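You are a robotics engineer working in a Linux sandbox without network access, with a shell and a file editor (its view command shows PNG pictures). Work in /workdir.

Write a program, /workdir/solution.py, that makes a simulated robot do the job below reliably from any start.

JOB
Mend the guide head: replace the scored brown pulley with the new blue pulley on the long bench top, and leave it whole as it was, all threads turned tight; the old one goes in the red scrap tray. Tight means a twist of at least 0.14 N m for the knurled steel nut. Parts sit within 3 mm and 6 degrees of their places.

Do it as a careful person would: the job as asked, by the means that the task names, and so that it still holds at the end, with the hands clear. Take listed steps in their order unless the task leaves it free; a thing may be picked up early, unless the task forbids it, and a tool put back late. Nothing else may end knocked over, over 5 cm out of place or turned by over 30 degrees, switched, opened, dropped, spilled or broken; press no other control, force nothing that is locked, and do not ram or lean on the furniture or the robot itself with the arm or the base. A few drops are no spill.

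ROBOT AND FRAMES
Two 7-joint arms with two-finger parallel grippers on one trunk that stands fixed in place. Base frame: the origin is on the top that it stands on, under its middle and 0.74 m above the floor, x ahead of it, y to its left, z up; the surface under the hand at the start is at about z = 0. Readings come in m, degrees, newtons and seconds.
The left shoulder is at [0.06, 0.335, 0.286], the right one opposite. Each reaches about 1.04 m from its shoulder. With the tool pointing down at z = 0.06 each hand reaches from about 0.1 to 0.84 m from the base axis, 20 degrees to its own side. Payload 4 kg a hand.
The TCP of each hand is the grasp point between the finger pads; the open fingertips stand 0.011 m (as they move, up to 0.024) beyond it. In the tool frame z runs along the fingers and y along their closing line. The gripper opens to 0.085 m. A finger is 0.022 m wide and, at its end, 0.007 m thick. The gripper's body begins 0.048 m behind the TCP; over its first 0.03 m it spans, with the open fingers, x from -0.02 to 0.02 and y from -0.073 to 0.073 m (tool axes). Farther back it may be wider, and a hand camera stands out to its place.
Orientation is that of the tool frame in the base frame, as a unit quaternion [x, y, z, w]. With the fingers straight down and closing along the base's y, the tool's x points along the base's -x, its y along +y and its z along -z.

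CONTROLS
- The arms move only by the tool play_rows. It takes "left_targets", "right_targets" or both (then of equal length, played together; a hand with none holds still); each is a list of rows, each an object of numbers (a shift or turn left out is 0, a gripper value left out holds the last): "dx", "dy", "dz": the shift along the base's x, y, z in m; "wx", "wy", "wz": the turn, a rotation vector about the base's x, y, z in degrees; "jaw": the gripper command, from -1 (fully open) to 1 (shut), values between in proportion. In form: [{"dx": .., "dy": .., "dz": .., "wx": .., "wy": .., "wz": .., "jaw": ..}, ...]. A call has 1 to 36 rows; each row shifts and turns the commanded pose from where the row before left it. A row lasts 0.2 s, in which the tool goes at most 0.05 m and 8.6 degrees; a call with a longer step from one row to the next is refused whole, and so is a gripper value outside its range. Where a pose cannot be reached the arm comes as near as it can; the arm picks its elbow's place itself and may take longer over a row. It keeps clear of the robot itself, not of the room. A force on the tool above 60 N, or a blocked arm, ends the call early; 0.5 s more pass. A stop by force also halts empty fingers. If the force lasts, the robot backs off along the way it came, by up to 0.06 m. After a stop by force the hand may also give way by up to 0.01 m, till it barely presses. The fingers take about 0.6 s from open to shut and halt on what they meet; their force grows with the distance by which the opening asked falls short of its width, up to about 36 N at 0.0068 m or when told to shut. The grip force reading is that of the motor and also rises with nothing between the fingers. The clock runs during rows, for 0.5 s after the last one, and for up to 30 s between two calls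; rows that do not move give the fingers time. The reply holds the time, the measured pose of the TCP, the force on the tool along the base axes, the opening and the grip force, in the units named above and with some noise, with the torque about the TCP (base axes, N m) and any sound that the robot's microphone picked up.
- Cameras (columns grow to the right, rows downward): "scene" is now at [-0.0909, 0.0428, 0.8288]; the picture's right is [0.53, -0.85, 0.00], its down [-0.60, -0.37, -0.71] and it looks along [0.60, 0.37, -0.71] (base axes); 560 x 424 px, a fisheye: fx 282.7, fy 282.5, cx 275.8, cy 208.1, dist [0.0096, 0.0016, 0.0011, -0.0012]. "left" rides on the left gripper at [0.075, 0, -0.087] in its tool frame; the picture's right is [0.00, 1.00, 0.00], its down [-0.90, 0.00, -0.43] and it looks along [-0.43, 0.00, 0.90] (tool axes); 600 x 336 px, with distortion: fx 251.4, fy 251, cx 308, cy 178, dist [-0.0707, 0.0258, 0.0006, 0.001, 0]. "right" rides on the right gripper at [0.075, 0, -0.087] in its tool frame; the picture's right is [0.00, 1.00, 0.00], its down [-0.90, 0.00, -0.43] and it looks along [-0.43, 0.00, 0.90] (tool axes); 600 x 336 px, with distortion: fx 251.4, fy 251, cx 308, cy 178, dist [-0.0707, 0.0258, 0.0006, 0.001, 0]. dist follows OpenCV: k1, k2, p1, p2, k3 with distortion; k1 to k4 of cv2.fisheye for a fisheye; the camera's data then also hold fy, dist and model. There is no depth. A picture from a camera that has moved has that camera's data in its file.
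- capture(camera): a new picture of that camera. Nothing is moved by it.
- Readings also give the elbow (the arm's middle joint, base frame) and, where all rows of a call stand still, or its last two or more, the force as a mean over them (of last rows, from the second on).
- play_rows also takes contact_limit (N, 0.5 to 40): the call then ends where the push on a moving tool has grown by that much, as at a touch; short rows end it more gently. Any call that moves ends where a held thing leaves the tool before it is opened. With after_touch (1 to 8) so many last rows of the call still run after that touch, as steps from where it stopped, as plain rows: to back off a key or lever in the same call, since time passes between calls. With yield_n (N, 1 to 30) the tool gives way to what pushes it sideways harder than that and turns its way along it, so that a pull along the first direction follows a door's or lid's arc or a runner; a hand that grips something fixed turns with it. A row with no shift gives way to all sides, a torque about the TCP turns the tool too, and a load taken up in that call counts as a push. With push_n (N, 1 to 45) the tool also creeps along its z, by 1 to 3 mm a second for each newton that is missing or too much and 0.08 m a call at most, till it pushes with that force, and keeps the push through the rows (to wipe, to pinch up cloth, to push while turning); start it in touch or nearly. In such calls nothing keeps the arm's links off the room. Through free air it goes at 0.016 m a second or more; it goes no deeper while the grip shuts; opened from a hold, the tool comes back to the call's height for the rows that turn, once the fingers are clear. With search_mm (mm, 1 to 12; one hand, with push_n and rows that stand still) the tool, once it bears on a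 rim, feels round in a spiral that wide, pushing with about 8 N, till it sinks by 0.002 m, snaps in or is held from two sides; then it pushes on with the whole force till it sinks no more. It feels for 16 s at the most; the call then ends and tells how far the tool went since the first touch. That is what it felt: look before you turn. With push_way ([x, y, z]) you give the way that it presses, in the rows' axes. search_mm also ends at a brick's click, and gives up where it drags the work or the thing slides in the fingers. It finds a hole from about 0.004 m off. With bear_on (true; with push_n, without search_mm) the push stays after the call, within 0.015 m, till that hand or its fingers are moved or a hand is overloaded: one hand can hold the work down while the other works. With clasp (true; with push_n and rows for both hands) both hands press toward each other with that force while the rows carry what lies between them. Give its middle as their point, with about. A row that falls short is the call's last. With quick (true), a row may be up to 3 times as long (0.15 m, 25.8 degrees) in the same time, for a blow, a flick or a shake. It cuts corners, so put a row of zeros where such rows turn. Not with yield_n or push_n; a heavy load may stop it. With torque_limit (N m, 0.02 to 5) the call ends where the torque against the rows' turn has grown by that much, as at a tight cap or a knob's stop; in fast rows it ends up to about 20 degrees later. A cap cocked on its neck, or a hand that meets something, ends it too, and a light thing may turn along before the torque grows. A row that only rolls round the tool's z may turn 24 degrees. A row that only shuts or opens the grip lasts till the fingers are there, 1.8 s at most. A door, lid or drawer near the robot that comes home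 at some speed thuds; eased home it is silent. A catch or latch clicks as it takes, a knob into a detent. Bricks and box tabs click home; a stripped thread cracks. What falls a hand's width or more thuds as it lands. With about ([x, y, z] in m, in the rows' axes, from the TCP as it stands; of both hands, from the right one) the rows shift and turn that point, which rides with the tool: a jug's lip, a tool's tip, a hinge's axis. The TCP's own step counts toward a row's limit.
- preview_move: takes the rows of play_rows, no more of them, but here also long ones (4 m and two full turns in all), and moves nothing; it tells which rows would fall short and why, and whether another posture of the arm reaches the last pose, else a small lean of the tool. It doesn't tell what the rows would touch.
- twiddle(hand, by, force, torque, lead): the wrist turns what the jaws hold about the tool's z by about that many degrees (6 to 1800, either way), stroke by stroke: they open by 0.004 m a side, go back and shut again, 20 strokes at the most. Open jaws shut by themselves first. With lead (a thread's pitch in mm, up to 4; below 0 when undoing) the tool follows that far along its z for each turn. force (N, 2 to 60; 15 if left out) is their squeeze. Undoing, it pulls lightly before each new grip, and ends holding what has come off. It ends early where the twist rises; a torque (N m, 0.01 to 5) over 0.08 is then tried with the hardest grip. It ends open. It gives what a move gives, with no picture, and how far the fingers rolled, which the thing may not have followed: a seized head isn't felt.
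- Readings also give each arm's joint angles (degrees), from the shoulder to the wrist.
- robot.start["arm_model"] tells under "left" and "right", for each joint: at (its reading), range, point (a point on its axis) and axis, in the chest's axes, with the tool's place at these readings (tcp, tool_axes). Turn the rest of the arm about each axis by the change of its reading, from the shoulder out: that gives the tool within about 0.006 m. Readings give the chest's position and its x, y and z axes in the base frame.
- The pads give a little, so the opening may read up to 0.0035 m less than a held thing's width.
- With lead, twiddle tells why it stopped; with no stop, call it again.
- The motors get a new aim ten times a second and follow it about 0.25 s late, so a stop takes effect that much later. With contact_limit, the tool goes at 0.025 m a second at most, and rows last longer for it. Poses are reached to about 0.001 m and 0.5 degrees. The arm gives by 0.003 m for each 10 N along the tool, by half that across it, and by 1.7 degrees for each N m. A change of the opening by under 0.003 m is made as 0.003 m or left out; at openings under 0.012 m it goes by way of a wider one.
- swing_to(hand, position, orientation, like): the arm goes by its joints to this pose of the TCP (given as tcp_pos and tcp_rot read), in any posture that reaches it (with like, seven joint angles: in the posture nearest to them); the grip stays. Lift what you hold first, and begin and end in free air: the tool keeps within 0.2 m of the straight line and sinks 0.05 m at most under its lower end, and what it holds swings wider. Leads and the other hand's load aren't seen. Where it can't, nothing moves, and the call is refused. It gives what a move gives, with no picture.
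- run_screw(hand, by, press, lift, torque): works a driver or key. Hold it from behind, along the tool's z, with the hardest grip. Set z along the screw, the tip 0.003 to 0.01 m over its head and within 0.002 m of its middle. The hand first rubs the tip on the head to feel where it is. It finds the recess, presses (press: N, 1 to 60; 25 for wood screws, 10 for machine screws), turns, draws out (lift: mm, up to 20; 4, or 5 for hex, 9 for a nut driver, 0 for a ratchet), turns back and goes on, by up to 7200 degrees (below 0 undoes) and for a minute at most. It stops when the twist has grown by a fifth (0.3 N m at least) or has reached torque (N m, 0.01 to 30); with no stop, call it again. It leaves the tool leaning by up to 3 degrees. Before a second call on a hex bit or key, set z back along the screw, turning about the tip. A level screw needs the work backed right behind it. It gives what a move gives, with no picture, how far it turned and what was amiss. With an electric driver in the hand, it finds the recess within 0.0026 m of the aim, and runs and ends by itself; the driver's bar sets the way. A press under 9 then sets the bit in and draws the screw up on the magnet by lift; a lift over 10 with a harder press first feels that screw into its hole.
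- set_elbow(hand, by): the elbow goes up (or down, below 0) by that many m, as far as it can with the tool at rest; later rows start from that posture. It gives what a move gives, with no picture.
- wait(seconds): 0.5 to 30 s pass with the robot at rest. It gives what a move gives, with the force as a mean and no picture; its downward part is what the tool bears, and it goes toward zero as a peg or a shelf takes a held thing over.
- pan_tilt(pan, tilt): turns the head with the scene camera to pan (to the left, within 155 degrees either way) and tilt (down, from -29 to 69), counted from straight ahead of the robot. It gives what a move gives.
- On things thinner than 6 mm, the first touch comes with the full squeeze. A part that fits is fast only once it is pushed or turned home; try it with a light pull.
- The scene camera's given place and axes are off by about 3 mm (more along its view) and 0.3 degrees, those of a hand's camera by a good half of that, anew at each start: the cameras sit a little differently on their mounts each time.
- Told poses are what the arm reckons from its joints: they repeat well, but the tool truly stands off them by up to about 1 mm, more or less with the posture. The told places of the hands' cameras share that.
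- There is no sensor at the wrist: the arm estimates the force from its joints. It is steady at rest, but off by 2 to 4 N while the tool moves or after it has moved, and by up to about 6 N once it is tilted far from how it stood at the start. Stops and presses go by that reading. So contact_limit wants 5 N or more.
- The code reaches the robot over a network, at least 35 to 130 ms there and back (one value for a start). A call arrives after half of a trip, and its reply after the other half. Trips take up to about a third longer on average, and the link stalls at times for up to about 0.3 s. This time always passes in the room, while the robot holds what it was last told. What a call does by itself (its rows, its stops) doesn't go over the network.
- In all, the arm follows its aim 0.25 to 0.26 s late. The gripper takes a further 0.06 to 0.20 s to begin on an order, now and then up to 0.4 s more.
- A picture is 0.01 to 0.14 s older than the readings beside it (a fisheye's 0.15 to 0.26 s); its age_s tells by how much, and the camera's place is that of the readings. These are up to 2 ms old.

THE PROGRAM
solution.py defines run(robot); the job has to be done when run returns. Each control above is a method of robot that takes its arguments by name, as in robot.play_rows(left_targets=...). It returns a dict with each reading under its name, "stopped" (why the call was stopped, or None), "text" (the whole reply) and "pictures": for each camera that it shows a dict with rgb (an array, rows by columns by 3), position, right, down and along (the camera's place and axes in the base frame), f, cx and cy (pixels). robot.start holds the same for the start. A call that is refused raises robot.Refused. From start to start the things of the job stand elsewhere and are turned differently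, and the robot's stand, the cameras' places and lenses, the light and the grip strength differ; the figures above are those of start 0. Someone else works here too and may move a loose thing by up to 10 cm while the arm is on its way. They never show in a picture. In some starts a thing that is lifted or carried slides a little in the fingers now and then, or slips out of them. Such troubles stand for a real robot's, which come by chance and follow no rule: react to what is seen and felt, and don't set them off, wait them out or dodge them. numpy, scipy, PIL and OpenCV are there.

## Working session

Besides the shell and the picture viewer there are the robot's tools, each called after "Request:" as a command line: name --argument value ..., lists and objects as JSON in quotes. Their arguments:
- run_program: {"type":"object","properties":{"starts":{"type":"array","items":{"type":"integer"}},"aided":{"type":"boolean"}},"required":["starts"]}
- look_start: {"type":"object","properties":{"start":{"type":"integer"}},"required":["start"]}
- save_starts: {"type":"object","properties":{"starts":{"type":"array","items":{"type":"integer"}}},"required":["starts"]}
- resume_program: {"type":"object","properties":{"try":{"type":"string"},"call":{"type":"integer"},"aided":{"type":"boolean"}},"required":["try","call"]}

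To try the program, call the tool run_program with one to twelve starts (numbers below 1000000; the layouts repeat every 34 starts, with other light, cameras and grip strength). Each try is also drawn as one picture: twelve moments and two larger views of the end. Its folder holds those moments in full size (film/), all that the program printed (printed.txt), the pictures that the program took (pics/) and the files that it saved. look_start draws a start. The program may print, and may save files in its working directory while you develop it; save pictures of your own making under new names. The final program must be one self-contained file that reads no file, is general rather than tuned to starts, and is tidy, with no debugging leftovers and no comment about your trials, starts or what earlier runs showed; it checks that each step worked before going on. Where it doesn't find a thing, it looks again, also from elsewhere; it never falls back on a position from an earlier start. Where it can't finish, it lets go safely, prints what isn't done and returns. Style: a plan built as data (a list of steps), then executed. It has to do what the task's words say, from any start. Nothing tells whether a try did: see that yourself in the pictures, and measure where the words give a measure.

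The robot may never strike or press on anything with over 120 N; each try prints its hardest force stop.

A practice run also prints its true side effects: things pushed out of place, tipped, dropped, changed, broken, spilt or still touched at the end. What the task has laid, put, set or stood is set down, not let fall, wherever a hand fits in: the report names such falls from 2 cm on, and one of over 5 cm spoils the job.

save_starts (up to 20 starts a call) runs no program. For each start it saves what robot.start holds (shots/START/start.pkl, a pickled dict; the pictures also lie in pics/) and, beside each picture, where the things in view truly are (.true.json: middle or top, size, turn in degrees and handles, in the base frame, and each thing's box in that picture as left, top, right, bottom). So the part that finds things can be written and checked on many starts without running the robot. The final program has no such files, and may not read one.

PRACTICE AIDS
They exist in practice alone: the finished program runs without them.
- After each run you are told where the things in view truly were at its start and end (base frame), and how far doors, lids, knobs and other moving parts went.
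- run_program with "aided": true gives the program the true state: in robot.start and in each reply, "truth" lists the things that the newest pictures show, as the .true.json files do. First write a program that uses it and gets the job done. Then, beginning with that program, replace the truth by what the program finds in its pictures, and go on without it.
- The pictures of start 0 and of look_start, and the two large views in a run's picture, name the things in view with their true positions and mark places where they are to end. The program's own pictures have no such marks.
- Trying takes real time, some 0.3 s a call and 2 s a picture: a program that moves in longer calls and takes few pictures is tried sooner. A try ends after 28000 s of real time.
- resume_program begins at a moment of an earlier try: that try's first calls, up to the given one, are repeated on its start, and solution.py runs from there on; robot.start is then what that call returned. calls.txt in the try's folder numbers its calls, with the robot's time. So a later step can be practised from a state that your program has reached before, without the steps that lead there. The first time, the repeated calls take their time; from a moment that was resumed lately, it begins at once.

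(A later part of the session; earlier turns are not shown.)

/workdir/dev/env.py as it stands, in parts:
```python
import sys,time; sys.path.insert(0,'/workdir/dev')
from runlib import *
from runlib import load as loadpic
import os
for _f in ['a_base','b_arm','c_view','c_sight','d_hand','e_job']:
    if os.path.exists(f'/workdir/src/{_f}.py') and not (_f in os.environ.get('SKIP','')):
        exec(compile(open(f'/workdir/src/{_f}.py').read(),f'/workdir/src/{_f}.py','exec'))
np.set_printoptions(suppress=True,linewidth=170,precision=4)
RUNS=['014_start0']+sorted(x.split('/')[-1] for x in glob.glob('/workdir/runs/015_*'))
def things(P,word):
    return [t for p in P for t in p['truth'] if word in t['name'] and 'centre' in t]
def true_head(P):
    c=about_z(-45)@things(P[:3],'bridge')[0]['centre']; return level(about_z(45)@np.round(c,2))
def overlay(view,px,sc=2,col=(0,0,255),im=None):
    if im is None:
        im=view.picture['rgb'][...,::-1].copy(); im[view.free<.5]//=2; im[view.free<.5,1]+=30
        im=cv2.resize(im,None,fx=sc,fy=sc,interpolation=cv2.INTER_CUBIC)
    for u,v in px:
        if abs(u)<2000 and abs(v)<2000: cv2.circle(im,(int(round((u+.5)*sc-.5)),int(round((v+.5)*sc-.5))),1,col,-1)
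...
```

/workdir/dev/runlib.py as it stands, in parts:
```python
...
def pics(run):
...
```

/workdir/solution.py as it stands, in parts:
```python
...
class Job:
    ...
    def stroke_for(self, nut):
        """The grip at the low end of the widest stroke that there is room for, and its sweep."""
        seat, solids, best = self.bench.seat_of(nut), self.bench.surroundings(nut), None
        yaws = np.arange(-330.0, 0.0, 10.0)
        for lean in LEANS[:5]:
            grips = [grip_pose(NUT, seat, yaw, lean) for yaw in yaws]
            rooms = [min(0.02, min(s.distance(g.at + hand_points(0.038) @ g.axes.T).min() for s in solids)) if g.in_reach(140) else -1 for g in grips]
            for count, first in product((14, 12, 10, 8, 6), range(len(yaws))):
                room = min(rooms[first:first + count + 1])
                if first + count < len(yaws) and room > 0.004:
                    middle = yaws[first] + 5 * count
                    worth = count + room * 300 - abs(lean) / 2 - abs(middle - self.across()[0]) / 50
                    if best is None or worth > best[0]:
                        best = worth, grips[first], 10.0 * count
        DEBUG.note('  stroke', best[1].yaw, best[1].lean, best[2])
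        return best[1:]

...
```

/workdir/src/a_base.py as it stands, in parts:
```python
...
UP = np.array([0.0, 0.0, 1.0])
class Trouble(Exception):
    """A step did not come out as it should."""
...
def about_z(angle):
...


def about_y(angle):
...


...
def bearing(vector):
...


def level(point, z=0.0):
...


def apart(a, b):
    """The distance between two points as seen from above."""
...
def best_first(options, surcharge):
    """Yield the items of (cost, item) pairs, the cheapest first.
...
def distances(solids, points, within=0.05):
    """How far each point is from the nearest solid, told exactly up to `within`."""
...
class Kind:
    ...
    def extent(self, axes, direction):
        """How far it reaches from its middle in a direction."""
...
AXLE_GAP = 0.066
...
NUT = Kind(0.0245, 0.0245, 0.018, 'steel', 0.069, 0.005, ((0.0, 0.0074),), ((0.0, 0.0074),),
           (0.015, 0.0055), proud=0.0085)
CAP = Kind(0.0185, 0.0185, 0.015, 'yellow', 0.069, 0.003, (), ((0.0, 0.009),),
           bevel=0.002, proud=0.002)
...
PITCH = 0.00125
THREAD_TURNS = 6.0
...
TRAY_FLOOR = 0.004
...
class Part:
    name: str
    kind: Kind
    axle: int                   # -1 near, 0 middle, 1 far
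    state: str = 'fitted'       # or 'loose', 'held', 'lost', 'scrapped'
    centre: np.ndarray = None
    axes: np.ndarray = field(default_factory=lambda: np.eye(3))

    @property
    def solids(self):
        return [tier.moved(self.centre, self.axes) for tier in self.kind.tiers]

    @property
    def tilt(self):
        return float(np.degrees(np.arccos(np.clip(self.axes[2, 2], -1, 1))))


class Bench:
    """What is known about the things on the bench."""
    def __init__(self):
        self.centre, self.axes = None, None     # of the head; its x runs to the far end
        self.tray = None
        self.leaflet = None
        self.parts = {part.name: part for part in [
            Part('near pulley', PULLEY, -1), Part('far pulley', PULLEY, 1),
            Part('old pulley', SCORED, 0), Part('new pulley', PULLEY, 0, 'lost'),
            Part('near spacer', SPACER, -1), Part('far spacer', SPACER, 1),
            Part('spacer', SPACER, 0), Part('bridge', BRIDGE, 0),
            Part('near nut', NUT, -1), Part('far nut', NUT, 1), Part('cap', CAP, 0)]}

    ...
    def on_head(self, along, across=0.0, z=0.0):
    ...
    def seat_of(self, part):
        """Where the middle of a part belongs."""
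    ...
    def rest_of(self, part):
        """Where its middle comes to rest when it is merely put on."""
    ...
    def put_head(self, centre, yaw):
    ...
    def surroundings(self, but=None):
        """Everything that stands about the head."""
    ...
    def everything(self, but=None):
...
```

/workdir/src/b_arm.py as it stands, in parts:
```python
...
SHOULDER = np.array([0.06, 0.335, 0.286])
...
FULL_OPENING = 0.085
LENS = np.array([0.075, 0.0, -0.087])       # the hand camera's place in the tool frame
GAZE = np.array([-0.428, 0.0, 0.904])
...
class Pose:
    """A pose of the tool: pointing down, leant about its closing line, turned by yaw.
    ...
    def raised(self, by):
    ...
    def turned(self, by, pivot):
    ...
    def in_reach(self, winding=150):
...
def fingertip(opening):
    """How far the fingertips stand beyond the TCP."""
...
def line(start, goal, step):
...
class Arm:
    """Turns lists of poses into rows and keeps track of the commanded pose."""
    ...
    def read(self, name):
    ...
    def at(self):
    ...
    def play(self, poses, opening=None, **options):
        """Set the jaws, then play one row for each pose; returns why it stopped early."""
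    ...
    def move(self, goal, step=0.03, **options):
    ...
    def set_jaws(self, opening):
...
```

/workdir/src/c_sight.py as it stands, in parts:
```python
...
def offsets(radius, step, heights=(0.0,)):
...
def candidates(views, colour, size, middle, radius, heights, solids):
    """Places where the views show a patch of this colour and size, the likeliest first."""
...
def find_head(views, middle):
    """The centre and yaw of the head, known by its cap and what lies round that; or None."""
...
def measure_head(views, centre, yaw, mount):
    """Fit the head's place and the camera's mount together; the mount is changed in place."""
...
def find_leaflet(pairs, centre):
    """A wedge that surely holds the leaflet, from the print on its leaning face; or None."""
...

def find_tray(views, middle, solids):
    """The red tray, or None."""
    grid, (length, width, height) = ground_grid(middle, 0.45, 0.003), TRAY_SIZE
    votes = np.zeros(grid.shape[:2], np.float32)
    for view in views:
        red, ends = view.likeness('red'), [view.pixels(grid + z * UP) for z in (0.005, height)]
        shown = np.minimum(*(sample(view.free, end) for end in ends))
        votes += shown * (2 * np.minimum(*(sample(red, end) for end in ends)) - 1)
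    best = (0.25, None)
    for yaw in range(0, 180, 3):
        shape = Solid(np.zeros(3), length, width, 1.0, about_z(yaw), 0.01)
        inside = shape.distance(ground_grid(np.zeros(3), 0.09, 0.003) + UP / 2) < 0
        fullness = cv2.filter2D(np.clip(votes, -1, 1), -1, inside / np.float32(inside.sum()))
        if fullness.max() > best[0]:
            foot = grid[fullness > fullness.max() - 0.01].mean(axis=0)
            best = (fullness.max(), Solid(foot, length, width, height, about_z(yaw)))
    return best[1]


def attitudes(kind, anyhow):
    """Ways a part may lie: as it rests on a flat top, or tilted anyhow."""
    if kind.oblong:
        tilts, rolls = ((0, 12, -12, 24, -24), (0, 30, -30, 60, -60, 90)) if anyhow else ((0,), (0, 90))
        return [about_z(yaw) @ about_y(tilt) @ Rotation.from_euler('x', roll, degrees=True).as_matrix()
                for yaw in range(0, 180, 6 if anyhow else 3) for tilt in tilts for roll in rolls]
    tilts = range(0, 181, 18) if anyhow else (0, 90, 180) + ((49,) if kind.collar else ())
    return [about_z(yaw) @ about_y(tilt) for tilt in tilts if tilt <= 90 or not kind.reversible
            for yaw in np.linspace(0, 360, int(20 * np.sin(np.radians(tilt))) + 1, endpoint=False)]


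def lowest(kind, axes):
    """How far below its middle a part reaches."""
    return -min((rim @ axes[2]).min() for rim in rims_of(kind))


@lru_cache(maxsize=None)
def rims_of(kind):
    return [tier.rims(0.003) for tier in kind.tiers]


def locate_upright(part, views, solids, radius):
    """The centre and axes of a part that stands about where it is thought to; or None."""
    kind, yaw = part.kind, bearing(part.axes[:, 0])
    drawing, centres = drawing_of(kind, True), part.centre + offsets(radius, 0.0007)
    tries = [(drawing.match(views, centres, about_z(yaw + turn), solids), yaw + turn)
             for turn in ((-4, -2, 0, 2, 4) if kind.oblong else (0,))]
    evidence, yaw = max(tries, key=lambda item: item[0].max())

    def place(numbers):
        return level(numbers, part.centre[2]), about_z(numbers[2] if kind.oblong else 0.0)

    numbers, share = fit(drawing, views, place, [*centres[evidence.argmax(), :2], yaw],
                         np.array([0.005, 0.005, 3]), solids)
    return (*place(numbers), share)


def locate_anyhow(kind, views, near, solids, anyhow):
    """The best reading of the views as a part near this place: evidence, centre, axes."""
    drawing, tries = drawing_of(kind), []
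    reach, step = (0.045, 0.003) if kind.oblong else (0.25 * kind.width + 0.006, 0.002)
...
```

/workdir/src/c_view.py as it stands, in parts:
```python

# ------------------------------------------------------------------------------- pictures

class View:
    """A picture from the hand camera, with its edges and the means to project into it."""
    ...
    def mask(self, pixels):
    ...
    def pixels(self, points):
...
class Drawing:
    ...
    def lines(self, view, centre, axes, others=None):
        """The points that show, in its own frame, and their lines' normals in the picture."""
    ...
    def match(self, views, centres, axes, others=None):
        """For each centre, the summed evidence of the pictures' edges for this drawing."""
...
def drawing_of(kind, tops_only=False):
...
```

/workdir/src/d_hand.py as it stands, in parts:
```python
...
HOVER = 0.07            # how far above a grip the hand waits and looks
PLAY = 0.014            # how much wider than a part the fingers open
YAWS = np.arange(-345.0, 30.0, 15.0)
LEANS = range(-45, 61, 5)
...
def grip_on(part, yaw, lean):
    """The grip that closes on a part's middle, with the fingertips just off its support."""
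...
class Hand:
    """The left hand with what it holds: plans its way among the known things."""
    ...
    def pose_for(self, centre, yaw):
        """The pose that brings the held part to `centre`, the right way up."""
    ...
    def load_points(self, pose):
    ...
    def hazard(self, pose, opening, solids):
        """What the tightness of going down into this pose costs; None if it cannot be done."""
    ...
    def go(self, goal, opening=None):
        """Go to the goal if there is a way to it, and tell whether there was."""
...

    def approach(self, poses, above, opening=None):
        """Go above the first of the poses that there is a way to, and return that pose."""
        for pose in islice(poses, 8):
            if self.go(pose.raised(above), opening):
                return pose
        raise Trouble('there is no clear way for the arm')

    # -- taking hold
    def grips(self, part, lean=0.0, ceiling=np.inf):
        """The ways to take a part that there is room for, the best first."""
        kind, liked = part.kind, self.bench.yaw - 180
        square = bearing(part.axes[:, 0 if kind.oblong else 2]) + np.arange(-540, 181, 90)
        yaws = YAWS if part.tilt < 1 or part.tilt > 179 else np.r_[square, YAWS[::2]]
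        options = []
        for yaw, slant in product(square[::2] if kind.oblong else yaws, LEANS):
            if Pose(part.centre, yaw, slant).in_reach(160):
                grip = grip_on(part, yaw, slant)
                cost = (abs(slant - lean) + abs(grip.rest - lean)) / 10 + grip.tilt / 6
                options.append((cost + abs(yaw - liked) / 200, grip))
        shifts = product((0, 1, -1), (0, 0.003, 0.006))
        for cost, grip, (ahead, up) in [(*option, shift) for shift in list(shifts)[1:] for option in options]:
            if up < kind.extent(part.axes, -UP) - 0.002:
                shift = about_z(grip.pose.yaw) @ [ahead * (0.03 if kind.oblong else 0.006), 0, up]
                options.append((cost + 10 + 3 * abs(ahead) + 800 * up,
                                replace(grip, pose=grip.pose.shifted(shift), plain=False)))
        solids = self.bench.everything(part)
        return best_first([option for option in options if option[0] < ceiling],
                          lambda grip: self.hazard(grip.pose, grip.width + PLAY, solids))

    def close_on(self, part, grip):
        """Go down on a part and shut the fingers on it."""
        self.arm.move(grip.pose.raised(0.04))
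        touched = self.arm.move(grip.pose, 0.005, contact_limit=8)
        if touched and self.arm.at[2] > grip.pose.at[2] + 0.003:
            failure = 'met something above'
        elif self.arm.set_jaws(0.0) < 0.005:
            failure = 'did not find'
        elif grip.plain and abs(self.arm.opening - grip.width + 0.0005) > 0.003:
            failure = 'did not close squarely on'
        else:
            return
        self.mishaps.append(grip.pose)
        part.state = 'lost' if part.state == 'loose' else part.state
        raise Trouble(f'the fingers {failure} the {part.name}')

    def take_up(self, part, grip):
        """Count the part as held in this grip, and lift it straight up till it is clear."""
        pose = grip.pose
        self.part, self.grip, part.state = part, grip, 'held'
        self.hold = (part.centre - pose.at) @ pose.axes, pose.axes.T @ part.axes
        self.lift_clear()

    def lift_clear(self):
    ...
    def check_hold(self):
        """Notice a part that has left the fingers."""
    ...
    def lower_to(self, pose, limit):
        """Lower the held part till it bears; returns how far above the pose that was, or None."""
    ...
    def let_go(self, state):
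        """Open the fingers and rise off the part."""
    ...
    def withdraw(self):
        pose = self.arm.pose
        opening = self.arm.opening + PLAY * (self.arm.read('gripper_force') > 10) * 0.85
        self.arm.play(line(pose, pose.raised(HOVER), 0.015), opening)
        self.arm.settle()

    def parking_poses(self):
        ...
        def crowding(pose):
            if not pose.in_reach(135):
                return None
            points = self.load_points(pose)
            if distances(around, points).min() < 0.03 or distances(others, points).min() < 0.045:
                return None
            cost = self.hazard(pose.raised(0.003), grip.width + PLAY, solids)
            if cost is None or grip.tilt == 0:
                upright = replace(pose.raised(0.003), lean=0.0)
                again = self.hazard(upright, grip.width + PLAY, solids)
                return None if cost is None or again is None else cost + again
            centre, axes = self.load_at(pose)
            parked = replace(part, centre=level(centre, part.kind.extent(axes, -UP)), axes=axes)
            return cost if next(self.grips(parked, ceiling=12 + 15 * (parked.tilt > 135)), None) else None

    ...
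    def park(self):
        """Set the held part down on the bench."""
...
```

```bash
cd /workdir; python3 - <<'EOF'
s=open('src/d_hand.py').read()
old=s[s.index("        options = []\n        for yaw, slant in product(square"):s.index("    def close_on(")]
new='''        shifts = [(0, 0)] + [(ahead, up) for ahead in (0, 1, -1) for up in (0, 0.003, 0.006)
                             if (ahead or up) and up < kind.extent(part.axes, -UP) - 0.002]
        options = []
        for yaw, slant in product(square[::2] if kind.oblong else yaws, LEANS):
            if not Pose(part.centre, yaw, slant).in_reach(160):
                continue
            grip = grip_on(part, yaw, slant)
            cost = (abs(slant - lean) + abs(grip.rest - lean)) / 10 + grip.tilt / 6 + abs(yaw - liked) / 200
            options += [(cost + (10 + 3 * abs(ahead) + 800 * up if ahead or up else 0), (grip, ahead, up))
                        for ahead, up in shifts]

        def shifted(grip, ahead, up):
            shift = about_z(grip.pose.yaw) @ [ahead * (0.03 if kind.oblong else 0.006), 0, up]
            return replace(grip, pose=grip.pose.shifted(shift), plain=grip.plain and not shift.any())

        solids = self.bench.everything(part)
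        ranked = best_first([option for option in options if option[0] < ceiling],
                            lambda way: self.hazard(shifted(*way).pose, way[0].width + PLAY, solids))
        return (shifted(*way) for way in ranked)

'''
s=s.replace(old,new)
s=s.replace('''        pose = grip.pose
        self.part, self.grip, part.state = part, grip, 'held'
        self.hold = (part.centre - pose.at) @ pose.axes, pose.axes.T @ part.axes
''','''        pose, righted = self.arm.pose, Pose(np.zeros(3), 0.0, grip.rest).axes.T
        self.part, self.grip, part.state = part, grip, 'held'
        self.hold = ((part.centre - pose.at) @ pose.axes * [1, 0, 1],
                     righted if grip.tilt == 0 else pose.axes.T @ part.axes)
''')
s=s.replace("PLAY * (self.arm.read('gripper_force') > 10) * 0.85","PLAY * (self.arm.read('gripper_force') > 10)")
s=s.replace("""            if not pose.in_reach(135):
                return None
            points""","""            if not pose.in_reach(135) or any(apart(pose.at, bad.at) < 0.04 for bad in self.mishaps):
                return None
            points""")
s=s.replace('''    def approach(self, poses, above, opening=None):
        """Go above the first of the poses that there is a way to, and return that pose."""
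        for pose in islice(poses, 8):
            if self.go(pose.raised(above), opening):
                return pose
        raise Trouble('there is no clear way for the arm')
''','''    def approach(self, poses, above):
        """Go above the first of the poses that there is a way to, and return that pose."""
        for pose in islice(poses, 8):
            if self.go(pose.raised(above)):
                return pose
        raise Trouble('there is no clear way for the arm')

    def reach_for(self, part, grips):
        """Hover, with the fingers open, over the first of the grips that there is a way to."""
        for grip in islice(grips, 8):
            if self.go(grip.pose.raised(HOVER), grip.width + PLAY):
                return grip
        raise Trouble(f'there is no room to take the {part.name}')
''')
open('src/d_hand.py','w').write(s)

s=open('src/c_sight.py').read()
s=s[:s.index("def attitudes(")]+'''def attitudes(kind, anyhow):
    """Ways a part may lie: as it rests on a flat top, or tilted anyhow."""
    if kind.oblong:
        tilts, rolls = ((0, 12, -12, 24, -24), (0, 30, -30, 60, -60, 90)) if anyhow else ((0,), (0, 90))
        return [Rotation.from_euler('ZYX', angles, degrees=True).as_matrix()
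                for angles in product(range(0, 180, 6 if anyhow else 3), tilts, rolls)]
    tilts = range(0, 181, 18) if anyhow else (0, 90, 180) + ((49,) if kind.collar else ())
    return [about_z(yaw) @ about_y(tilt) for tilt in tilts if tilt <= 90 or not kind.reversible
            for yaw in np.linspace(0, 360, int(20 * np.sin(np.radians(tilt))) + 1, endpoint=False)]


@dataclass(frozen=True, eq=False)
class Reading:
    """One way to read some views as a part."""
    centre: np.ndarray
    axes: np.ndarray
    share: float            # of its lines that lie on edges
    evidence: float


def slide_to_fit(kind, centre, axes, views, solids, radius, tops_only):
    """Read the views as a part that is near this centre and is only shifted and turned."""
    drawing, centres = drawing_of(kind, tops_only), centre + offsets(radius, 0.0007)
    turns = kind.oblong or abs(axes[2, 2]) < 0.999
    tries = [(drawing.match(views, centres, about_z(turn) @ axes, solids), turn)
             for turn in ((-4, -2, 0, 2, 4) if turns else (0,))]
    evidence, turn = max(tries, key=lambda item: item[0].max())

    def place(numbers):
        return level(numbers, centre[2]), about_z(numbers[2] * turns) @ axes

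    numbers, share = fit(drawing, views, place, [*centres[evidence.argmax(), :2], turn],
                         np.array([0.005, 0.005, 5]), solids)
    found, axes = place(numbers)
    return Reading(found, axes, share, drawing.match(views, found[None], axes, solids)[0])


def tilt_to_fit(kind, centre, axes, views, solids):
    """Read the views as a part that lies about like this, but is free to move every way."""
    def place(numbers):
        return numbers[:3], Rotation.from_rotvec(numbers[3:], degrees=True).as_matrix() @ axes

    drawing = drawing_of(kind)
    numbers, share = fit(drawing, views, place, [*centre, 0, 0, 0],
                         np.array([0.003, 0.003, 0.002, 5, 5, 5]), solids, (3, 2))
    centre, axes = place(numbers)
    return Reading(centre, axes, share, drawing.match(views, centre[None], axes, solids)[0])


def rough_readings(kind, views, near, solids, anyhow):
    """The evidence, centre and axes of the best place for each attitude, the best first."""
    drawing, tries = drawing_of(kind), []
    reach, step = (0.045, 0.003) if kind.oblong else (0.25 * kind.width + 0.006, 0.002)
    for axes in attitudes(kind, anyhow):
        if anyhow:
            centres = near + offsets(reach, step, np.arange(-0.012, 0.007, 0.003))
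        else:
            centres = level(near, kind.extent(axes, -UP)) + offsets(reach, step)
        evidence = drawing.match(views, centres, axes, solids)
        tries.append((evidence.max(), centres[evidence.argmax()], axes))
    return sorted(tries, key=lambda item: -item[0])


def has_room(kind, reading, solids):
    return distances(solids, reading.centre + kind.skin @ reading.axes.T).min() > -0.005


def identify(part, views, near, bench):
    """The best reading of the views as this part near that place, or None."""
    kind, solids = part.kind, bench.everything()
    resting = [slide_to_fit(kind, centre, axes, views, solids, 0.0015, False)
               for _, centre, axes in rough_readings(kind, views, near, solids, False)[:6]]
    if apart(near, bench.centre) < 0.1:
        resting.append(slide_to_fit(kind, bench.rest_of(part), bench.axes, views, solids, 0.0015, False))
    propped = [tilt_to_fit(kind, centre, axes, views, solids)
               for _, centre, axes in rough_readings(kind, views, near, solids, True)[:8]]
    rated = [(reading.evidence * weight, reading) for weight, readings in ((1.0, resting), (0.8, propped))
             for reading in readings if has_room(kind, reading, solids)]
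    return max(rated, key=lambda item: item[0], default=(0, None))[1]
'''
open('src/c_sight.py','w').write(s)
EOF
cat > src/e_eyes.py <<'EOF'


# -------------------------------------------------------------------------------- looking

SEARCH_SPOTS = ((0.36, 0.38), (0.45, 0.15), (0.3, 0.6), (0.58, 0.45))
ROUND_THE_HEAD = ((0, 0), (-0.22, -0.05), (0.22, 0), (0, 0.16), (-0.25, -0.25), (-0.2, 0.2))


def camera_over(spot, height, yaw, lean):
    pose = Pose(level(spot, height), yaw, lean)
    return pose.shifted(-pose.axes @ LENS)


class Eyes:
    """Takes the hand camera where it is needed and keeps the bench's record true."""

    def __init__(self, robot, hand):
        self.robot, self.hand, self.bench = robot, hand, hand.bench
        self.mount = np.zeros(6)    # how the camera sits off its told place and axes

    def look(self):
        picture = self.robot.capture(camera='left')['pictures']['left']
        view = View(picture, round(self.hand.arm.opening, 3), self.mount)
        if self.hand.part:
            view.mask(view.pixels(self.hand.load_points(self.hand.arm.pose)))
        return view

    def look_from(self, poses):
        return [self.look() for pose in poses if self.hand.go(pose, FULL_OPENING)]

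    def look_round(self, target, distance, count):
        """Views of a place from several sides."""
        solids, views, taken = self.bench.everything(), [], []
        poses = []
        for yaw, lean in product(YAWS[::2], (15, 0, 30, -15, -30, -40)):
            axes = Pose(target, yaw, lean).axes
            pose = Pose(target - axes @ (LENS + distance * GAZE), yaw, lean)
            sight = target + np.linspace(0.025, distance, 12)[:, None] * -(axes @ GAZE)
            if pose.in_reach() and self.hand.room([pose], FULL_OPENING, solids) > 0.01:
                poses.append((abs(lean - 5) / 30 + 2 * (distances(solids, sight).min() < 0.002), pose))
        while poses and len(views) < count:
            def cost(option):
                pose = option[1]
                alike = max(((pose.axes @ GAZE) @ gaze for gaze in taken), default=0.0)
                return option[0] + 12 * max(alike - 0.8, 0) + abs(pose.yaw - self.hand.arm.pose.yaw) / 500

            best = min(poses, key=cost)
            poses.remove(best)
            if self.hand.go(best[1], FULL_OPENING):
                views.append(self.look())
                taken.append(best[1].axes @ GAZE)
        return views

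    # -- the things that stand on the bench

    def survey_head(self):
        """Find the head from high above; returns the views that showed it."""
        for spot, turn in product(SEARCH_SPOTS, (-70, -160)):
            yaw = bearing(level(spot) - SHOULDER) + turn
            back = 0.06 * about_z(yaw + 105)[:, 0]
            views = self.look_from([camera_over(level(spot) - shift, 0.5, yaw, 15) for shift in (0, back)])
            found = find_head(views, level(spot)) if views else None
            if found:
                self.bench.put_head(*found)
                return views
        raise Trouble('the guide head is not to be seen')

    def survey_leaflet(self):
        """Look to both sides of the head for the leaflet; returns the pairs of views."""
        bench, pairs = self.bench, []
        for lean, turn in product((-15, 0), (-90, -270)):
            views = self.look_from([camera_over(bench.on_head(along), 0.48, bench.yaw + turn, lean)
                                    for along in (-0.03, 0.03)])
            pairs += [views] if len(views) == 2 else []
            bench.leaflet = find_leaflet(pairs, bench.centre) if pairs else None
            if bench.leaflet:
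                break
        return pairs

    def calibrate(self):
        """Measure the head and the camera's mount from close by."""
        bench, views = self.bench, []
        for along, height, turn, lean in ((0.01, 0.15, -90, 0), (0.01, 0.15, -135, 15),
                                          (AXLE_GAP, 0.148, -180, 0), (0.01, 0.17, -245, 0),
                                          (0.01, 0.17, -180, 0), (-AXLE_GAP, 0.148, -180, 0)):
            views += self.look_from([Pose(bench.on_head(along, 0, height), bench.yaw + turn, lean)])
        found = measure_head(views, bench.centre, bench.yaw, self.mount) if len(views) > 3 else None
        if not found:
            self.mount[:] = 0
            raise Trouble('the guide head could not be measured')
        bench.put_head(*found)

    def search_tray(self, views):
        bench = self.bench
        for along, across in ROUND_THE_HEAD:
            bench.tray = find_tray(views, bench.centre)
            if bench.tray:
                return
            views = self.look_round(bench.on_head(1.5 * along, across), 0.45, 2)
        raise Trouble('the scrap tray is not to be seen')

    # -- the parts

    def check(self, part, radius=0.006):
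        """Measure a part from where the hand is; tells whether it is about where it was."""
        reading = slide_to_fit(part.kind, part.centre, part.axes, [self.look()],
                               self.bench.everything(part), radius, part.tilt < 1)
        if reading.share > 0.55:
            part.centre, part.axes = reading.centre, reading.axes
        return reading.share > 0.55

    def search(self, part, views=None):
        """Find a lost part, and how it lies."""
        bench, kind, seen = self.bench, part.kind, []
        solids, heights = bench.everything(), kind.height * 0.8 + np.arange(0, 0.09, 0.012)
        spots = [bench.on_head(*spot) for spot in ROUND_THE_HEAD]
        for spot in spots if part.centre is None else [level(part.centre)] + spots:
            views = views or self.look_round(spot, 0.38, 3)
            places = candidates(views, kind.colour, kind.width, spot, 0.42, heights, solids)
            places = [place for place in places if all(apart(place, old) > 0.015 for old in seen)]
            for place in places[:3]:
                seen.append(place)
                close = self.look_round(place, 0.22 if kind.oblong else 0.18, 3)
                near = candidates(close, kind.colour, kind.width, place, 0.03, heights, solids)
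                reading = identify(part, close, near[0], bench) if near else None
                if reading and reading.share > 0.6:
                    part.state, part.centre, part.axes = 'loose', reading.centre, reading.axes
                    if kind.reversible and part.tilt > 90:
                        part.axes = part.axes * [1, -1, -1]
                    return
            views = None
        raise Trouble(f'the {part.name} is not to be seen')
EOF
cat > src/f_job.py <<'EOF'


# -------------------------------------------------------------------------------- the job

ABOVE_AXLES = 0.096     # height of a part's underside when it is brought over its axle
TIGHT = 0.3             # N m, twice what is asked
ATTEMPTS = 6


def turning(start, by, axis, lead):
    """Poses that turn the tool about a thread's axis and follow its lead."""
    count = int(np.ceil(abs(by) / (8 if abs(start.lean) > 1 else 23)))
    return [start.turned(angle, axis).raised(lead * angle / 360)
            for angle in np.linspace(0, by, count + 1)]


class Job:
    """The steps of the plan. Each checks its result and may be begun anew after a Trouble."""

    def __init__(self, robot):
        self.robot = robot
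        self.arm, self.bench = Arm(robot, 'left'), Bench()
        self.hand = Hand(self.arm, self.bench)
        self.eyes = Eyes(robot, self.hand)

    # -- what the steps share

    def fetch(self, part, lean=0.0):
        """Pick a part up from wherever it is."""
        if part.state == 'lost':
            self.eyes.search(part)
        for _ in range(3):
            grip = self.hand.reach_for(part, self.hand.grips(part, lean))
            centre, axes = part.centre, part.axes
            if part.state == 'loose' and not self.eyes.check(part):
                part.state = 'lost'
                raise Trouble(f'the {part.name} is not where it was')
            if apart(centre, part.centre) < 0.003:
                break
        turn = bearing((part.axes @ axes.T)[:, 0])
        grip = replace(grip, pose=grip.pose.turned(turn, centre).shifted(part.centre - centre))
        self.hand.close_on(part, grip)
        self.hand.take_up(part, grip)

    def pick_up(self, part, lean=0.0, leeway=12):
        """Get a part into a square grip, if need be by setting it down somewhere better."""
        for _ in range(5):
            self.fetch(part, lean)
            if self.hand.grip.plain and abs(self.hand.grip.rest - lean) <= leeway:
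                return
            self.hand.park()
        raise Trouble(f'the {part.name} cannot be gripped squarely')

    def best_poses(self, centre, yaws):
        """The poses that bring the held part to this place, those with the most room first."""
        solids, opening = self.bench.everything(), self.hand.grip.width + PLAY
        options = [(abs(yaw - self.bench.yaw + 180) / 100, self.hand.pose_for(centre, yaw)) for yaw in yaws]
        return best_first(options, lambda pose: self.hand.hazard(pose, opening, solids))

    def put_on(self, part, poses):
        """Bring the held part over its axle and lower it till it rests."""
        pose = self.hand.approach(poses, ABOVE_AXLES - part.kind.seat - part.kind.proud)
        above = self.hand.lower_to(pose, 8)
        if above is not None and above > 0.004:
            self.arm.play([self.arm.pose] * 3, push_n=10, search_mm=5)
            self.hand.check_hold()
            above = self.hand.lower_to(replace(self.arm.pose, at=level(self.arm.pose.at, pose.at[2])), 8)
        if above is not None and above > 0.004:
            raise Trouble(f'the {part.name} did not go on')

    def leave_fitted(self, part):
        """Let go of a part on its axle, and see that it is there."""
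        self.hand.part = None
        self.hand.withdraw()
        seat = self.bench.seat_of(part)
        part.state, part.centre, part.axes = 'fitted', seat, self.bench.axes
        if not self.eyes.check(part, 0.003) or apart(part.centre, seat) > 0.003:
            part.state = 'lost'
            raise Trouble(f'the {part.name} is not on its axle')
        part.centre, part.axes = seat, self.bench.axes

    def stroke_for(self, nut):
        """The grip at the low end of the widest stroke that there is room for, and its sweep."""
        seated = replace(nut, centre=self.bench.seat_of(nut), axes=np.eye(3))
        solids, yaws, strokes = self.bench.surroundings(nut), np.arange(-330.0, 0.0, 10.0), []
        for lean in (0, 5, -5, 10, -10):
            grips = [grip_on(seated, yaw, lean) for yaw in yaws]
            rooms = [self.hand.room([grip.pose], grip.width + PLAY, solids)
                     if grip.pose.in_reach(140) else 0.0 for grip in grips]
            for count in (14, 12, 10, 8, 6):
                for first in range(len(yaws) - count):
                    room, middle = min(rooms[first:first + count + 1]), yaws[first] + 5 * count
                    worth = count + 300 * room - abs(lean) / 2 - abs(middle - self.bench.yaw + 180) / 50
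                    strokes += [(worth, grips[first], 10.0 * count)] if room > 0.002 else []
        if not strokes:
            raise Trouble(f'there is no room to turn the {nut.name}')
        return max(strokes, key=lambda stroke: stroke[0])[1:]

    def recover(self):
        """After a Trouble: set down what is held, or else draw the hand back."""
        for _ in range(3):
            try:
                if self.hand.part:
                    self.hand.lift_clear()
                    self.hand.park()
                elif self.arm.at[2] < 0.15:
                    self.hand.withdraw()
                return
            except Trouble as trouble:
                print(trouble)
        if self.hand.part:
            self.hand.lower_to(replace(self.arm.pose, at=level(self.arm.at)), 6)
        if self.hand.part:
            self.hand.let_go('lost')

    # -- the steps

    def clear_right_arm(self, _):
        right = Arm(self.robot, 'right')
        right.move(replace(right.pose, at=np.array([0.25, -0.15, 0.42])))

    def survey(self, part):
        views = self.eyes.survey_head()
        pairs = self.eyes.survey_leaflet()
        self.eyes.calibrate()
        if self.bench.leaflet:
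            self.bench.leaflet = find_leaflet(pairs, self.bench.centre) or self.bench.leaflet
        self.eyes.search_tray(views)
        self.eyes.search(part, views)

    def take_off(self, part):
        self.fetch(part)
        self.hand.park()

    def unscrew(self, nut):
        if nut.state != 'fitted':
            return self.take_off(nut)
        arm, axis = self.arm, self.bench.seat_of(nut)
        grip, sweep = self.stroke_for(nut)
        self.hand.close_on(nut, self.hand.reach_for(nut, [grip]))
        for turns in np.arange(0, THREAD_TURNS + 3, sweep / 360):
            held = grip.pose.raised(PITCH * min(turns, THREAD_TURNS))
            if turns:
                arm.play(turning(held.turned(sweep, axis), -sweep, axis, 0), NUT.width + 0.011)
            way = turning(held.raised(0.003), sweep, axis, PITCH)
            if arm.play(way + way[-1:] * 2, 0.0):
                raise Trouble(f'the hand was stopped while it turned the {nut.name}')
            slack = arm.read('force')[2] > -6 and arm.at[2] > way[-1].at[2] - 0.0015
            if slack and not arm.move(way[-1].raised(0.008), 0.002, contact_limit=10):
                nut.centre = axis + (arm.pose.at[2] - grip.pose.at[2]) * UP
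                self.hand.take_up(nut, grip)
                return self.hand.park()
        raise Trouble(f'the {nut.name} does not come off')

    def scrap(self, part):
        bench = self.bench
        self.pick_up(part, leeway=60)
        for _ in range(3):
            tray = bench.tray
            centre = tray.foot + (TRAY_FLOOR + part.kind.height / 2) * UP
            pose = self.hand.approach(self.best_poses(centre, YAWS), 0.11)
            bench.tray = find_tray([self.eyes.look()], centre) or tray
            if apart(bench.tray.foot, centre) < 0.01:
                break
        self.arm.move(pose.raised(0.045))
        above = self.hand.lower_to(pose, 5)
        if above is None or above > 0.008:
            raise Trouble(f'the {part.name} did not reach the bottom of the tray')
        self.hand.let_go('scrapped')

    def fit(self, part):
        self.pick_up(part)
        yaws = self.bench.yaw - np.array([0, 180, 360]) if part.kind.oblong else YAWS
        self.put_on(part, self.best_poses(self.bench.rest_of(part), yaws))
        self.leave_fitted(part)

    def screw_on(self, nut):
        if nut.state == 'fitted':
            self.unscrew(nut)
        arm, axis = self.arm, self.bench.seat_of(nut)
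        grip, sweep = self.stroke_for(nut)
        top = grip.pose.turned(sweep, axis)
        self.pick_up(nut, top.lean, 0)
        self.put_on(nut, [self.hand.pose_for(self.bench.rest_of(nut), top.yaw)])
        self.hand.part, nut.state, nut.centre = None, 'fitted', axis
        turns, stops = 0.0, 0
        while stops < 2 and turns < THREAD_TURNS + 3:
            held = top.raised(PITCH * max(THREAD_TURNS - turns, 0))
            if turns:
                back = top.yaw - arm.pose.yaw
                arm.play(turning(held.turned(-back, axis), back, axis, 0), NUT.width + 0.011)
                if arm.set_jaws(0.0) < 0.005:
                    break
            way = turning(held.raised(-0.001), -sweep, axis, PITCH)
            stopped = arm.play(line(way[0], way[0].turned(-30, axis), 1) if stops else way,
                               torque_limit=TIGHT)
            turns += max(top.yaw - arm.pose.yaw, 1) / 360
            stops = stops + 1 if stopped else 0
        if stops < 2:
            nut.state = 'lost'
            raise Trouble(f'the {nut.name} did not catch its thread')
        if turns < THREAD_TURNS - 1:
            raise Trouble(f'the {nut.name} jammed before it was down')
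        self.leave_fitted(nut)

    def press_on(self, cap):
        arm = self.arm
        self.pick_up(cap, leeway=5)
        snaps = arm.snaps
        self.put_on(cap, self.best_poses(self.bench.rest_of(cap), YAWS))
        arm.play([arm.pose] * 10, push_n=25)
        self.leave_fitted(cap)
        top = Pose(self.bench.on_head(0, 0, CAP.seat + CAP.height + fingertip(0)), arm.pose.yaw)
        arm.play(line(arm.pose, top.raised(0.015), 0.03), 0.0)
        arm.move(top.raised(-0.004), 0.002, contact_limit=6)
        arm.play([arm.pose] * 10, push_n=45)
        above = arm.at[2] - top.at[2]
        arm.move(top.raised(HOVER))
        if above > 0.003 or arm.snaps == snaps:
            raise Trouble('the cap did not snap home')

    def stand_clear(self, _):
        self.hand.go(self.arm.pose.raised(max(0.3 - self.arm.at[2], 0.0)), FULL_OPENING)


PLAN = [
    (Job.clear_right_arm, None, 'draw the right arm back'),
    (Job.survey, 'new pulley', 'find the head, the tray and the new pulley'),
    (Job.take_off, 'cap', 'pull the cap off'),
    (Job.unscrew, 'far nut', 'undo the far nut'),
    (Job.unscrew, 'near nut', 'undo the near nut'),
    (Job.take_off, 'bridge', 'lift the bridge off'),
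    (Job.take_off, 'spacer', 'take the spacer off'),
    (Job.scrap, 'old pulley', 'put the scored pulley into the scrap tray'),
    (Job.fit, 'new pulley', 'fit the new pulley'),
    (Job.fit, 'spacer', 'fit the spacer'),
    (Job.fit, 'bridge', 'fit the bridge'),
    (Job.screw_on, 'near nut', 'tighten the near nut'),
    (Job.screw_on, 'far nut', 'tighten the far nut'),
    (Job.press_on, 'cap', 'press the cap home'),
]


def carry_out(job, action, name):
    """Do one step, anew after each Trouble; tells whether it got done."""
    for _ in range(ATTEMPTS):
        try:
            action(job, job.bench.parts.get(name))
            return True
        except (Trouble, job.robot.Refused) as trouble:
            print(trouble)
            job.recover()
    return False


def run(robot):
    job, left = Job(robot), list(PLAN)
    while left and carry_out(job, *left[0][:2]):
        left.pop(0)
    carry_out(job, Job.stand_clear, None)
    print('Not done: ' + '; '.join(step[2] for step in left) if left else 'The guide head is mended.')
EOF
python3 - <<'EOF'
s=open('/workdir/src/c_sight.py').read()
s=s.replace("def find_tray(views, middle, solids):","def find_tray(views, middle):")
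open('/workdir/src/c_sight.py','w').write(s)
EOF
cat > src/z_debug.py <<'EOF'


# ---------------------------------------------------------------------------- development log
import pickle as _pickle, sys as _sys, time as _time


def _fmt(w):
    if isinstance(w, Part):
        return f'<{w.name} {w.state} {_fmt(w.centre)} t{w.tilt:.0f}>'
    if isinstance(w, Pose):
        return f'({_fmt(w.at)} y{w.yaw:.0f} l{w.lean:.0f})'
    if isinstance(w, Grip):
        return f'G{_fmt(w.pose)} w{w.width:.3f} rest{w.rest:.0f} tilt{w.tilt} {w.plain}'
    if isinstance(w, Reading):
        return f'R{_fmt(w.centre)} axis{_fmt(w.axes[:, 2].round(2))} share{w.share:.2f} ev{w.evidence:.1f}'
    if isinstance(w, Solid):
        return f'S{_fmt(w.foot)} L{w.length:.3f} yaw{bearing(w.axes[:, 0]):.1f}'
    if isinstance(w, (np.ndarray, float)):
        return str(np.round(w, 4).tolist())
    if isinstance(w, tuple):
        return ' '.join(_fmt(x) for x in w)
    if isinstance(w, (str, int, bool, np.bool_, Exception)) or w is None:
        return str(w)
    return '.'


class _Debug:
    def __init__(self):
        self.lines, self.pics, self.calls, self.job, self.truth = [], [], 0, None, None

    def note(self, *words):
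        self.lines.append(' '.join(_fmt(w) for w in words))

    def picture(self, reply):
        f, names = _sys._getframe(2), []
        while f:
            if f.f_code.co_name not in ('traced', 'look', '<listcomp>', 'run', 'carry_out', 'call'):
                names.append(f.f_code.co_name)
            f = f.f_back
        tag = '/'.join(names[:3][::-1])
        bench = self.job.bench
        state = {p.name: (p.state, None if p.centre is None else p.centre.copy(), p.axes.copy()) for p in bench.parts.values()}
        state['_'] = dict(centre=bench.centre, axes=bench.axes, tray=bench.tray and vars(bench.tray), leaflet=bench.leaflet and vars(bench.leaflet),
                          mount=self.job.eyes.mount.copy(), opening=self.job.arm.opening)
        self.pics.append((self.calls, tag, {k: v for k, v in reply.items() if k not in ('pictures', 'arm_model', 'text')}, state))
        T = reply.get('truth')
        self.truth = T['things'] if isinstance(T, dict) else T
        self.note('   PIC', self.calls, tag)

    def compare(self, part):
        word = {'old pulley': 'brown', 'new pulley': 'blue'}.get(part.name, part.name.split()[-1])
        T = [t for t in self.truth or [] if word in t['name'] and 'centre' in t]
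        if T and part.centre is not None:
            t = min(T, key=lambda t: np.linalg.norm(t['centre'] - part.centre))
            self.note('  TRUE', part.name, 'err mm', ((part.centre - t['centre']) * 1e3).round(1), 'tilt', t['tilt'], 'est', round(part.tilt))

    def save(self):
        open('log.txt', 'w').write('\n'.join(self.lines) + '\n')
        _pickle.dump(self.pics, open('pics.pkl', 'wb'))


DEBUG = _Debug()


class _Spy:
    def __init__(self, robot):
        self._robot, self.start, self.Refused = robot, robot.start, robot.Refused

    def __getattr__(self, name):
        def call(**k):
            DEBUG.calls += 1
            r = getattr(self._robot, name)(**k)
            if name == 'preview_move':
                if 'short' in r['text']:
                    DEBUG.note('  ', DEBUG.calls, 'preview', r['text'][:200])
            elif name == 'capture':
                DEBUG.picture(r)
            else:
                known = ('t:', 'left_', 'right_', 'chest', 'head pan', 'right joints', 'left joints', 'truth')
                extra = [l[:130] for l in r['text'].split('\n') if not l.startswith(known)]
                a = Rotation.from_quat(r['left_tcp_rot']).as_matrix()
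                opts = {x: y for x, y in k.items() if 'targets' not in x}
                n = len(k.get('left_targets', []))
                DEBUG.note('  ', DEBUG.calls, f"t{r['t']} n{n}", str(r['left_tcp_pos']), f"y{bearing(a[:, 1]) - 90:.1f} l{np.degrees(np.arcsin(a[2, 0])):.1f}",
                           'F', str(r['left_force']), 'Tz', r['left_torque'][2], 'w', r['left_width'], r['left_gripper_force'],
                           'j7', r['left_joint angles'][6], 'el', r['left_elbow'][2], str(opts or ''), str(extra or ''))
            return r
        return call


def _trace(owner, name, label):
    inner = owner[name] if isinstance(owner, dict) else getattr(owner, name)

    def traced(*a, **k):
        t = _time.process_time()
        shown = tuple(x for x in a if isinstance(x, (Part, Pose, Grip, str)))
        if label == 'STEP':
            DEBUG.note('STEP', a[1].__name__, a[2])
            return inner(*a, **k)
        try:
            r = inner(*a, **k)
        except Trouble as e:
            if not getattr(e, 'noted', False):
                e.noted = True
                DEBUG.note('TROUBLE', name, e)
            raise
        DEBUG.note(' ' + label, name, _fmt(tuple(x for x in a if isinstance(x, (Part, Pose, Grip, str)))), '->', r, f'cpu{_time.process_time() - t:.1f}')
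        if name in ('search', 'check'):
            DEBUG.compare(a[1])
        return r
    if isinstance(owner, dict):
        owner[name] = traced
    else:
        setattr(owner, name, traced)


for _n in ('find_head', 'measure_head', 'find_leaflet', 'find_tray', 'identify'):
    _trace(globals(), _n, 'V')
_trace(globals(), 'carry_out', 'STEP')
for _n in ('search', 'check'):
    _trace(Eyes, _n, 'E')
for _n in ('reach_for', 'approach', 'lower_to', 'close_on', 'check_hold'):
    if _n != 'check_hold':
        _trace(Hand, _n, 'H')
_trace(Job, 'stroke_for', 'J')
_init, _run, _print = Job.__init__, run, print


def print(*a):
    DEBUG.note('PRINT', *[str(x) for x in a])
    _print(*a)


def _new_init(self, robot):
    _init(self, robot)
    DEBUG.job = self


Job.__init__ = _new_init


def run(robot):
    try:
        _run(_Spy(robot))
    except BaseException:
        import traceback
        DEBUG.note(traceback.format_exc())
        _print(traceback.format_exc()[-700:])
    finally:
        DEBUG.save()
EOF
sed -i "s/\['a_base','b_arm','c_view','c_sight','d_hand','e_job'\]/['a_base','b_arm','c_view','c_sight','d_hand','e_eyes','f_job']/" dev/env.py
cat > dev/build.sh <<'EOF'
#!/bin/bash
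# build.sh [extra files] -> solution.py
cd /workdir/src; cat a_base.py b_arm.py c_view.py c_sight.py d_hand.py e_eyes.py f_job.py "$@" > ../solution.py; python3 -c "import ast;ast.parse(open('/workdir/solution.py').read())"
EOF
dev/build.sh z_debug.py; python3 -c "import solution"; cat shots/5/pics/000_scene.true.json | head -c 1800
```

```text
{"time_s": 0.0, "things": [{"name": "blue pulley", "centre": [0.379, 0.393, 0.039], "size": [0.05, 0.05, 0.018], "yaw": -135.0, "tilt": 0, "foot_top_z": [0.03, 0.048], "box": [312, 285, 327, 298]}, {"name": "blue pulley", "centre": [0.187, 0.337, 0.009], "size": [0.05, 0.05, 0.018], "yaw": -26.0, "tilt": 0, "foot_top_z": [0.0, 0.018], "box": [281, 332, 297, 348]}, {"name": "brass spacer", "centre": [0.332, 0.346, 0.054], "size": [0.018, 0.018, 0.012], "yaw": -135.0, "tilt": 0, "foot_top_z": [0.048, 0.06]}, {"name": "blue pulley", "centre": [0.286, 0.3, 0.039], "size": [0.05, 0.05, 0.018], "yaw": -135.0, "tilt": 0, "foot_top_z": [0.03, 0.048], "box": [312, 318, 329, 333]}, {"name": "brass spacer", "centre": [0.286, 0.3, 0.054], "size": [0.018, 0.018, 0.012], "yaw": -135.0, "tilt": 0, "foot_top_z": [0.048, 0.06]}, {"name": "black bridge bar", "centre": [0.332, 0.346, 0.065], "size": [0.164, 0.024, 0.009], "yaw": -135.0, "tilt": 0, "foot_top_z": [0.06, 0.069], "box": [315, 286, 327, 327]}, {"name": "knurled steel nut", "centre": [0.379, 0.393, 0.078], "size": [0.025, 0.025, 0.018], "yaw": -135.0, "tilt": 0, "foot_top_z": [0.069, 0.087], "box": [317, 281, 324, 289]}, {"name": "knurled steel nut", "centre": [0.286, 0.3, 0.078], "size": [0.025, 0.025, 0.018], "yaw": -135.0, "tilt": 0, "foot_top_z": [0.069, 0.087], "box": [318, 315, 327, 324]}, {"name": "yellow axle cap", "centre": [0.332, 0.346, 0.077], "size": [0.019, 0.019, 0.015], "yaw":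 -135.0, "tilt": 0, "foot_top_z": [0.069, 0.084]}, {"name": "scored brown pulley", "centre": [0.332, 0.346, 0.039], "size": [0.05, 0.05, 0.018], "yaw": -135.0, "tilt": 0, "foot_top_z": [0.03, 0.048], "box": [312, 301, 328, 315]}, {"name": "head scrap", "top": [0.317, 0.476, 0.004], "size": [0.124, 0.094], "yaw": 54.0}, {"name": "red scrap t
```

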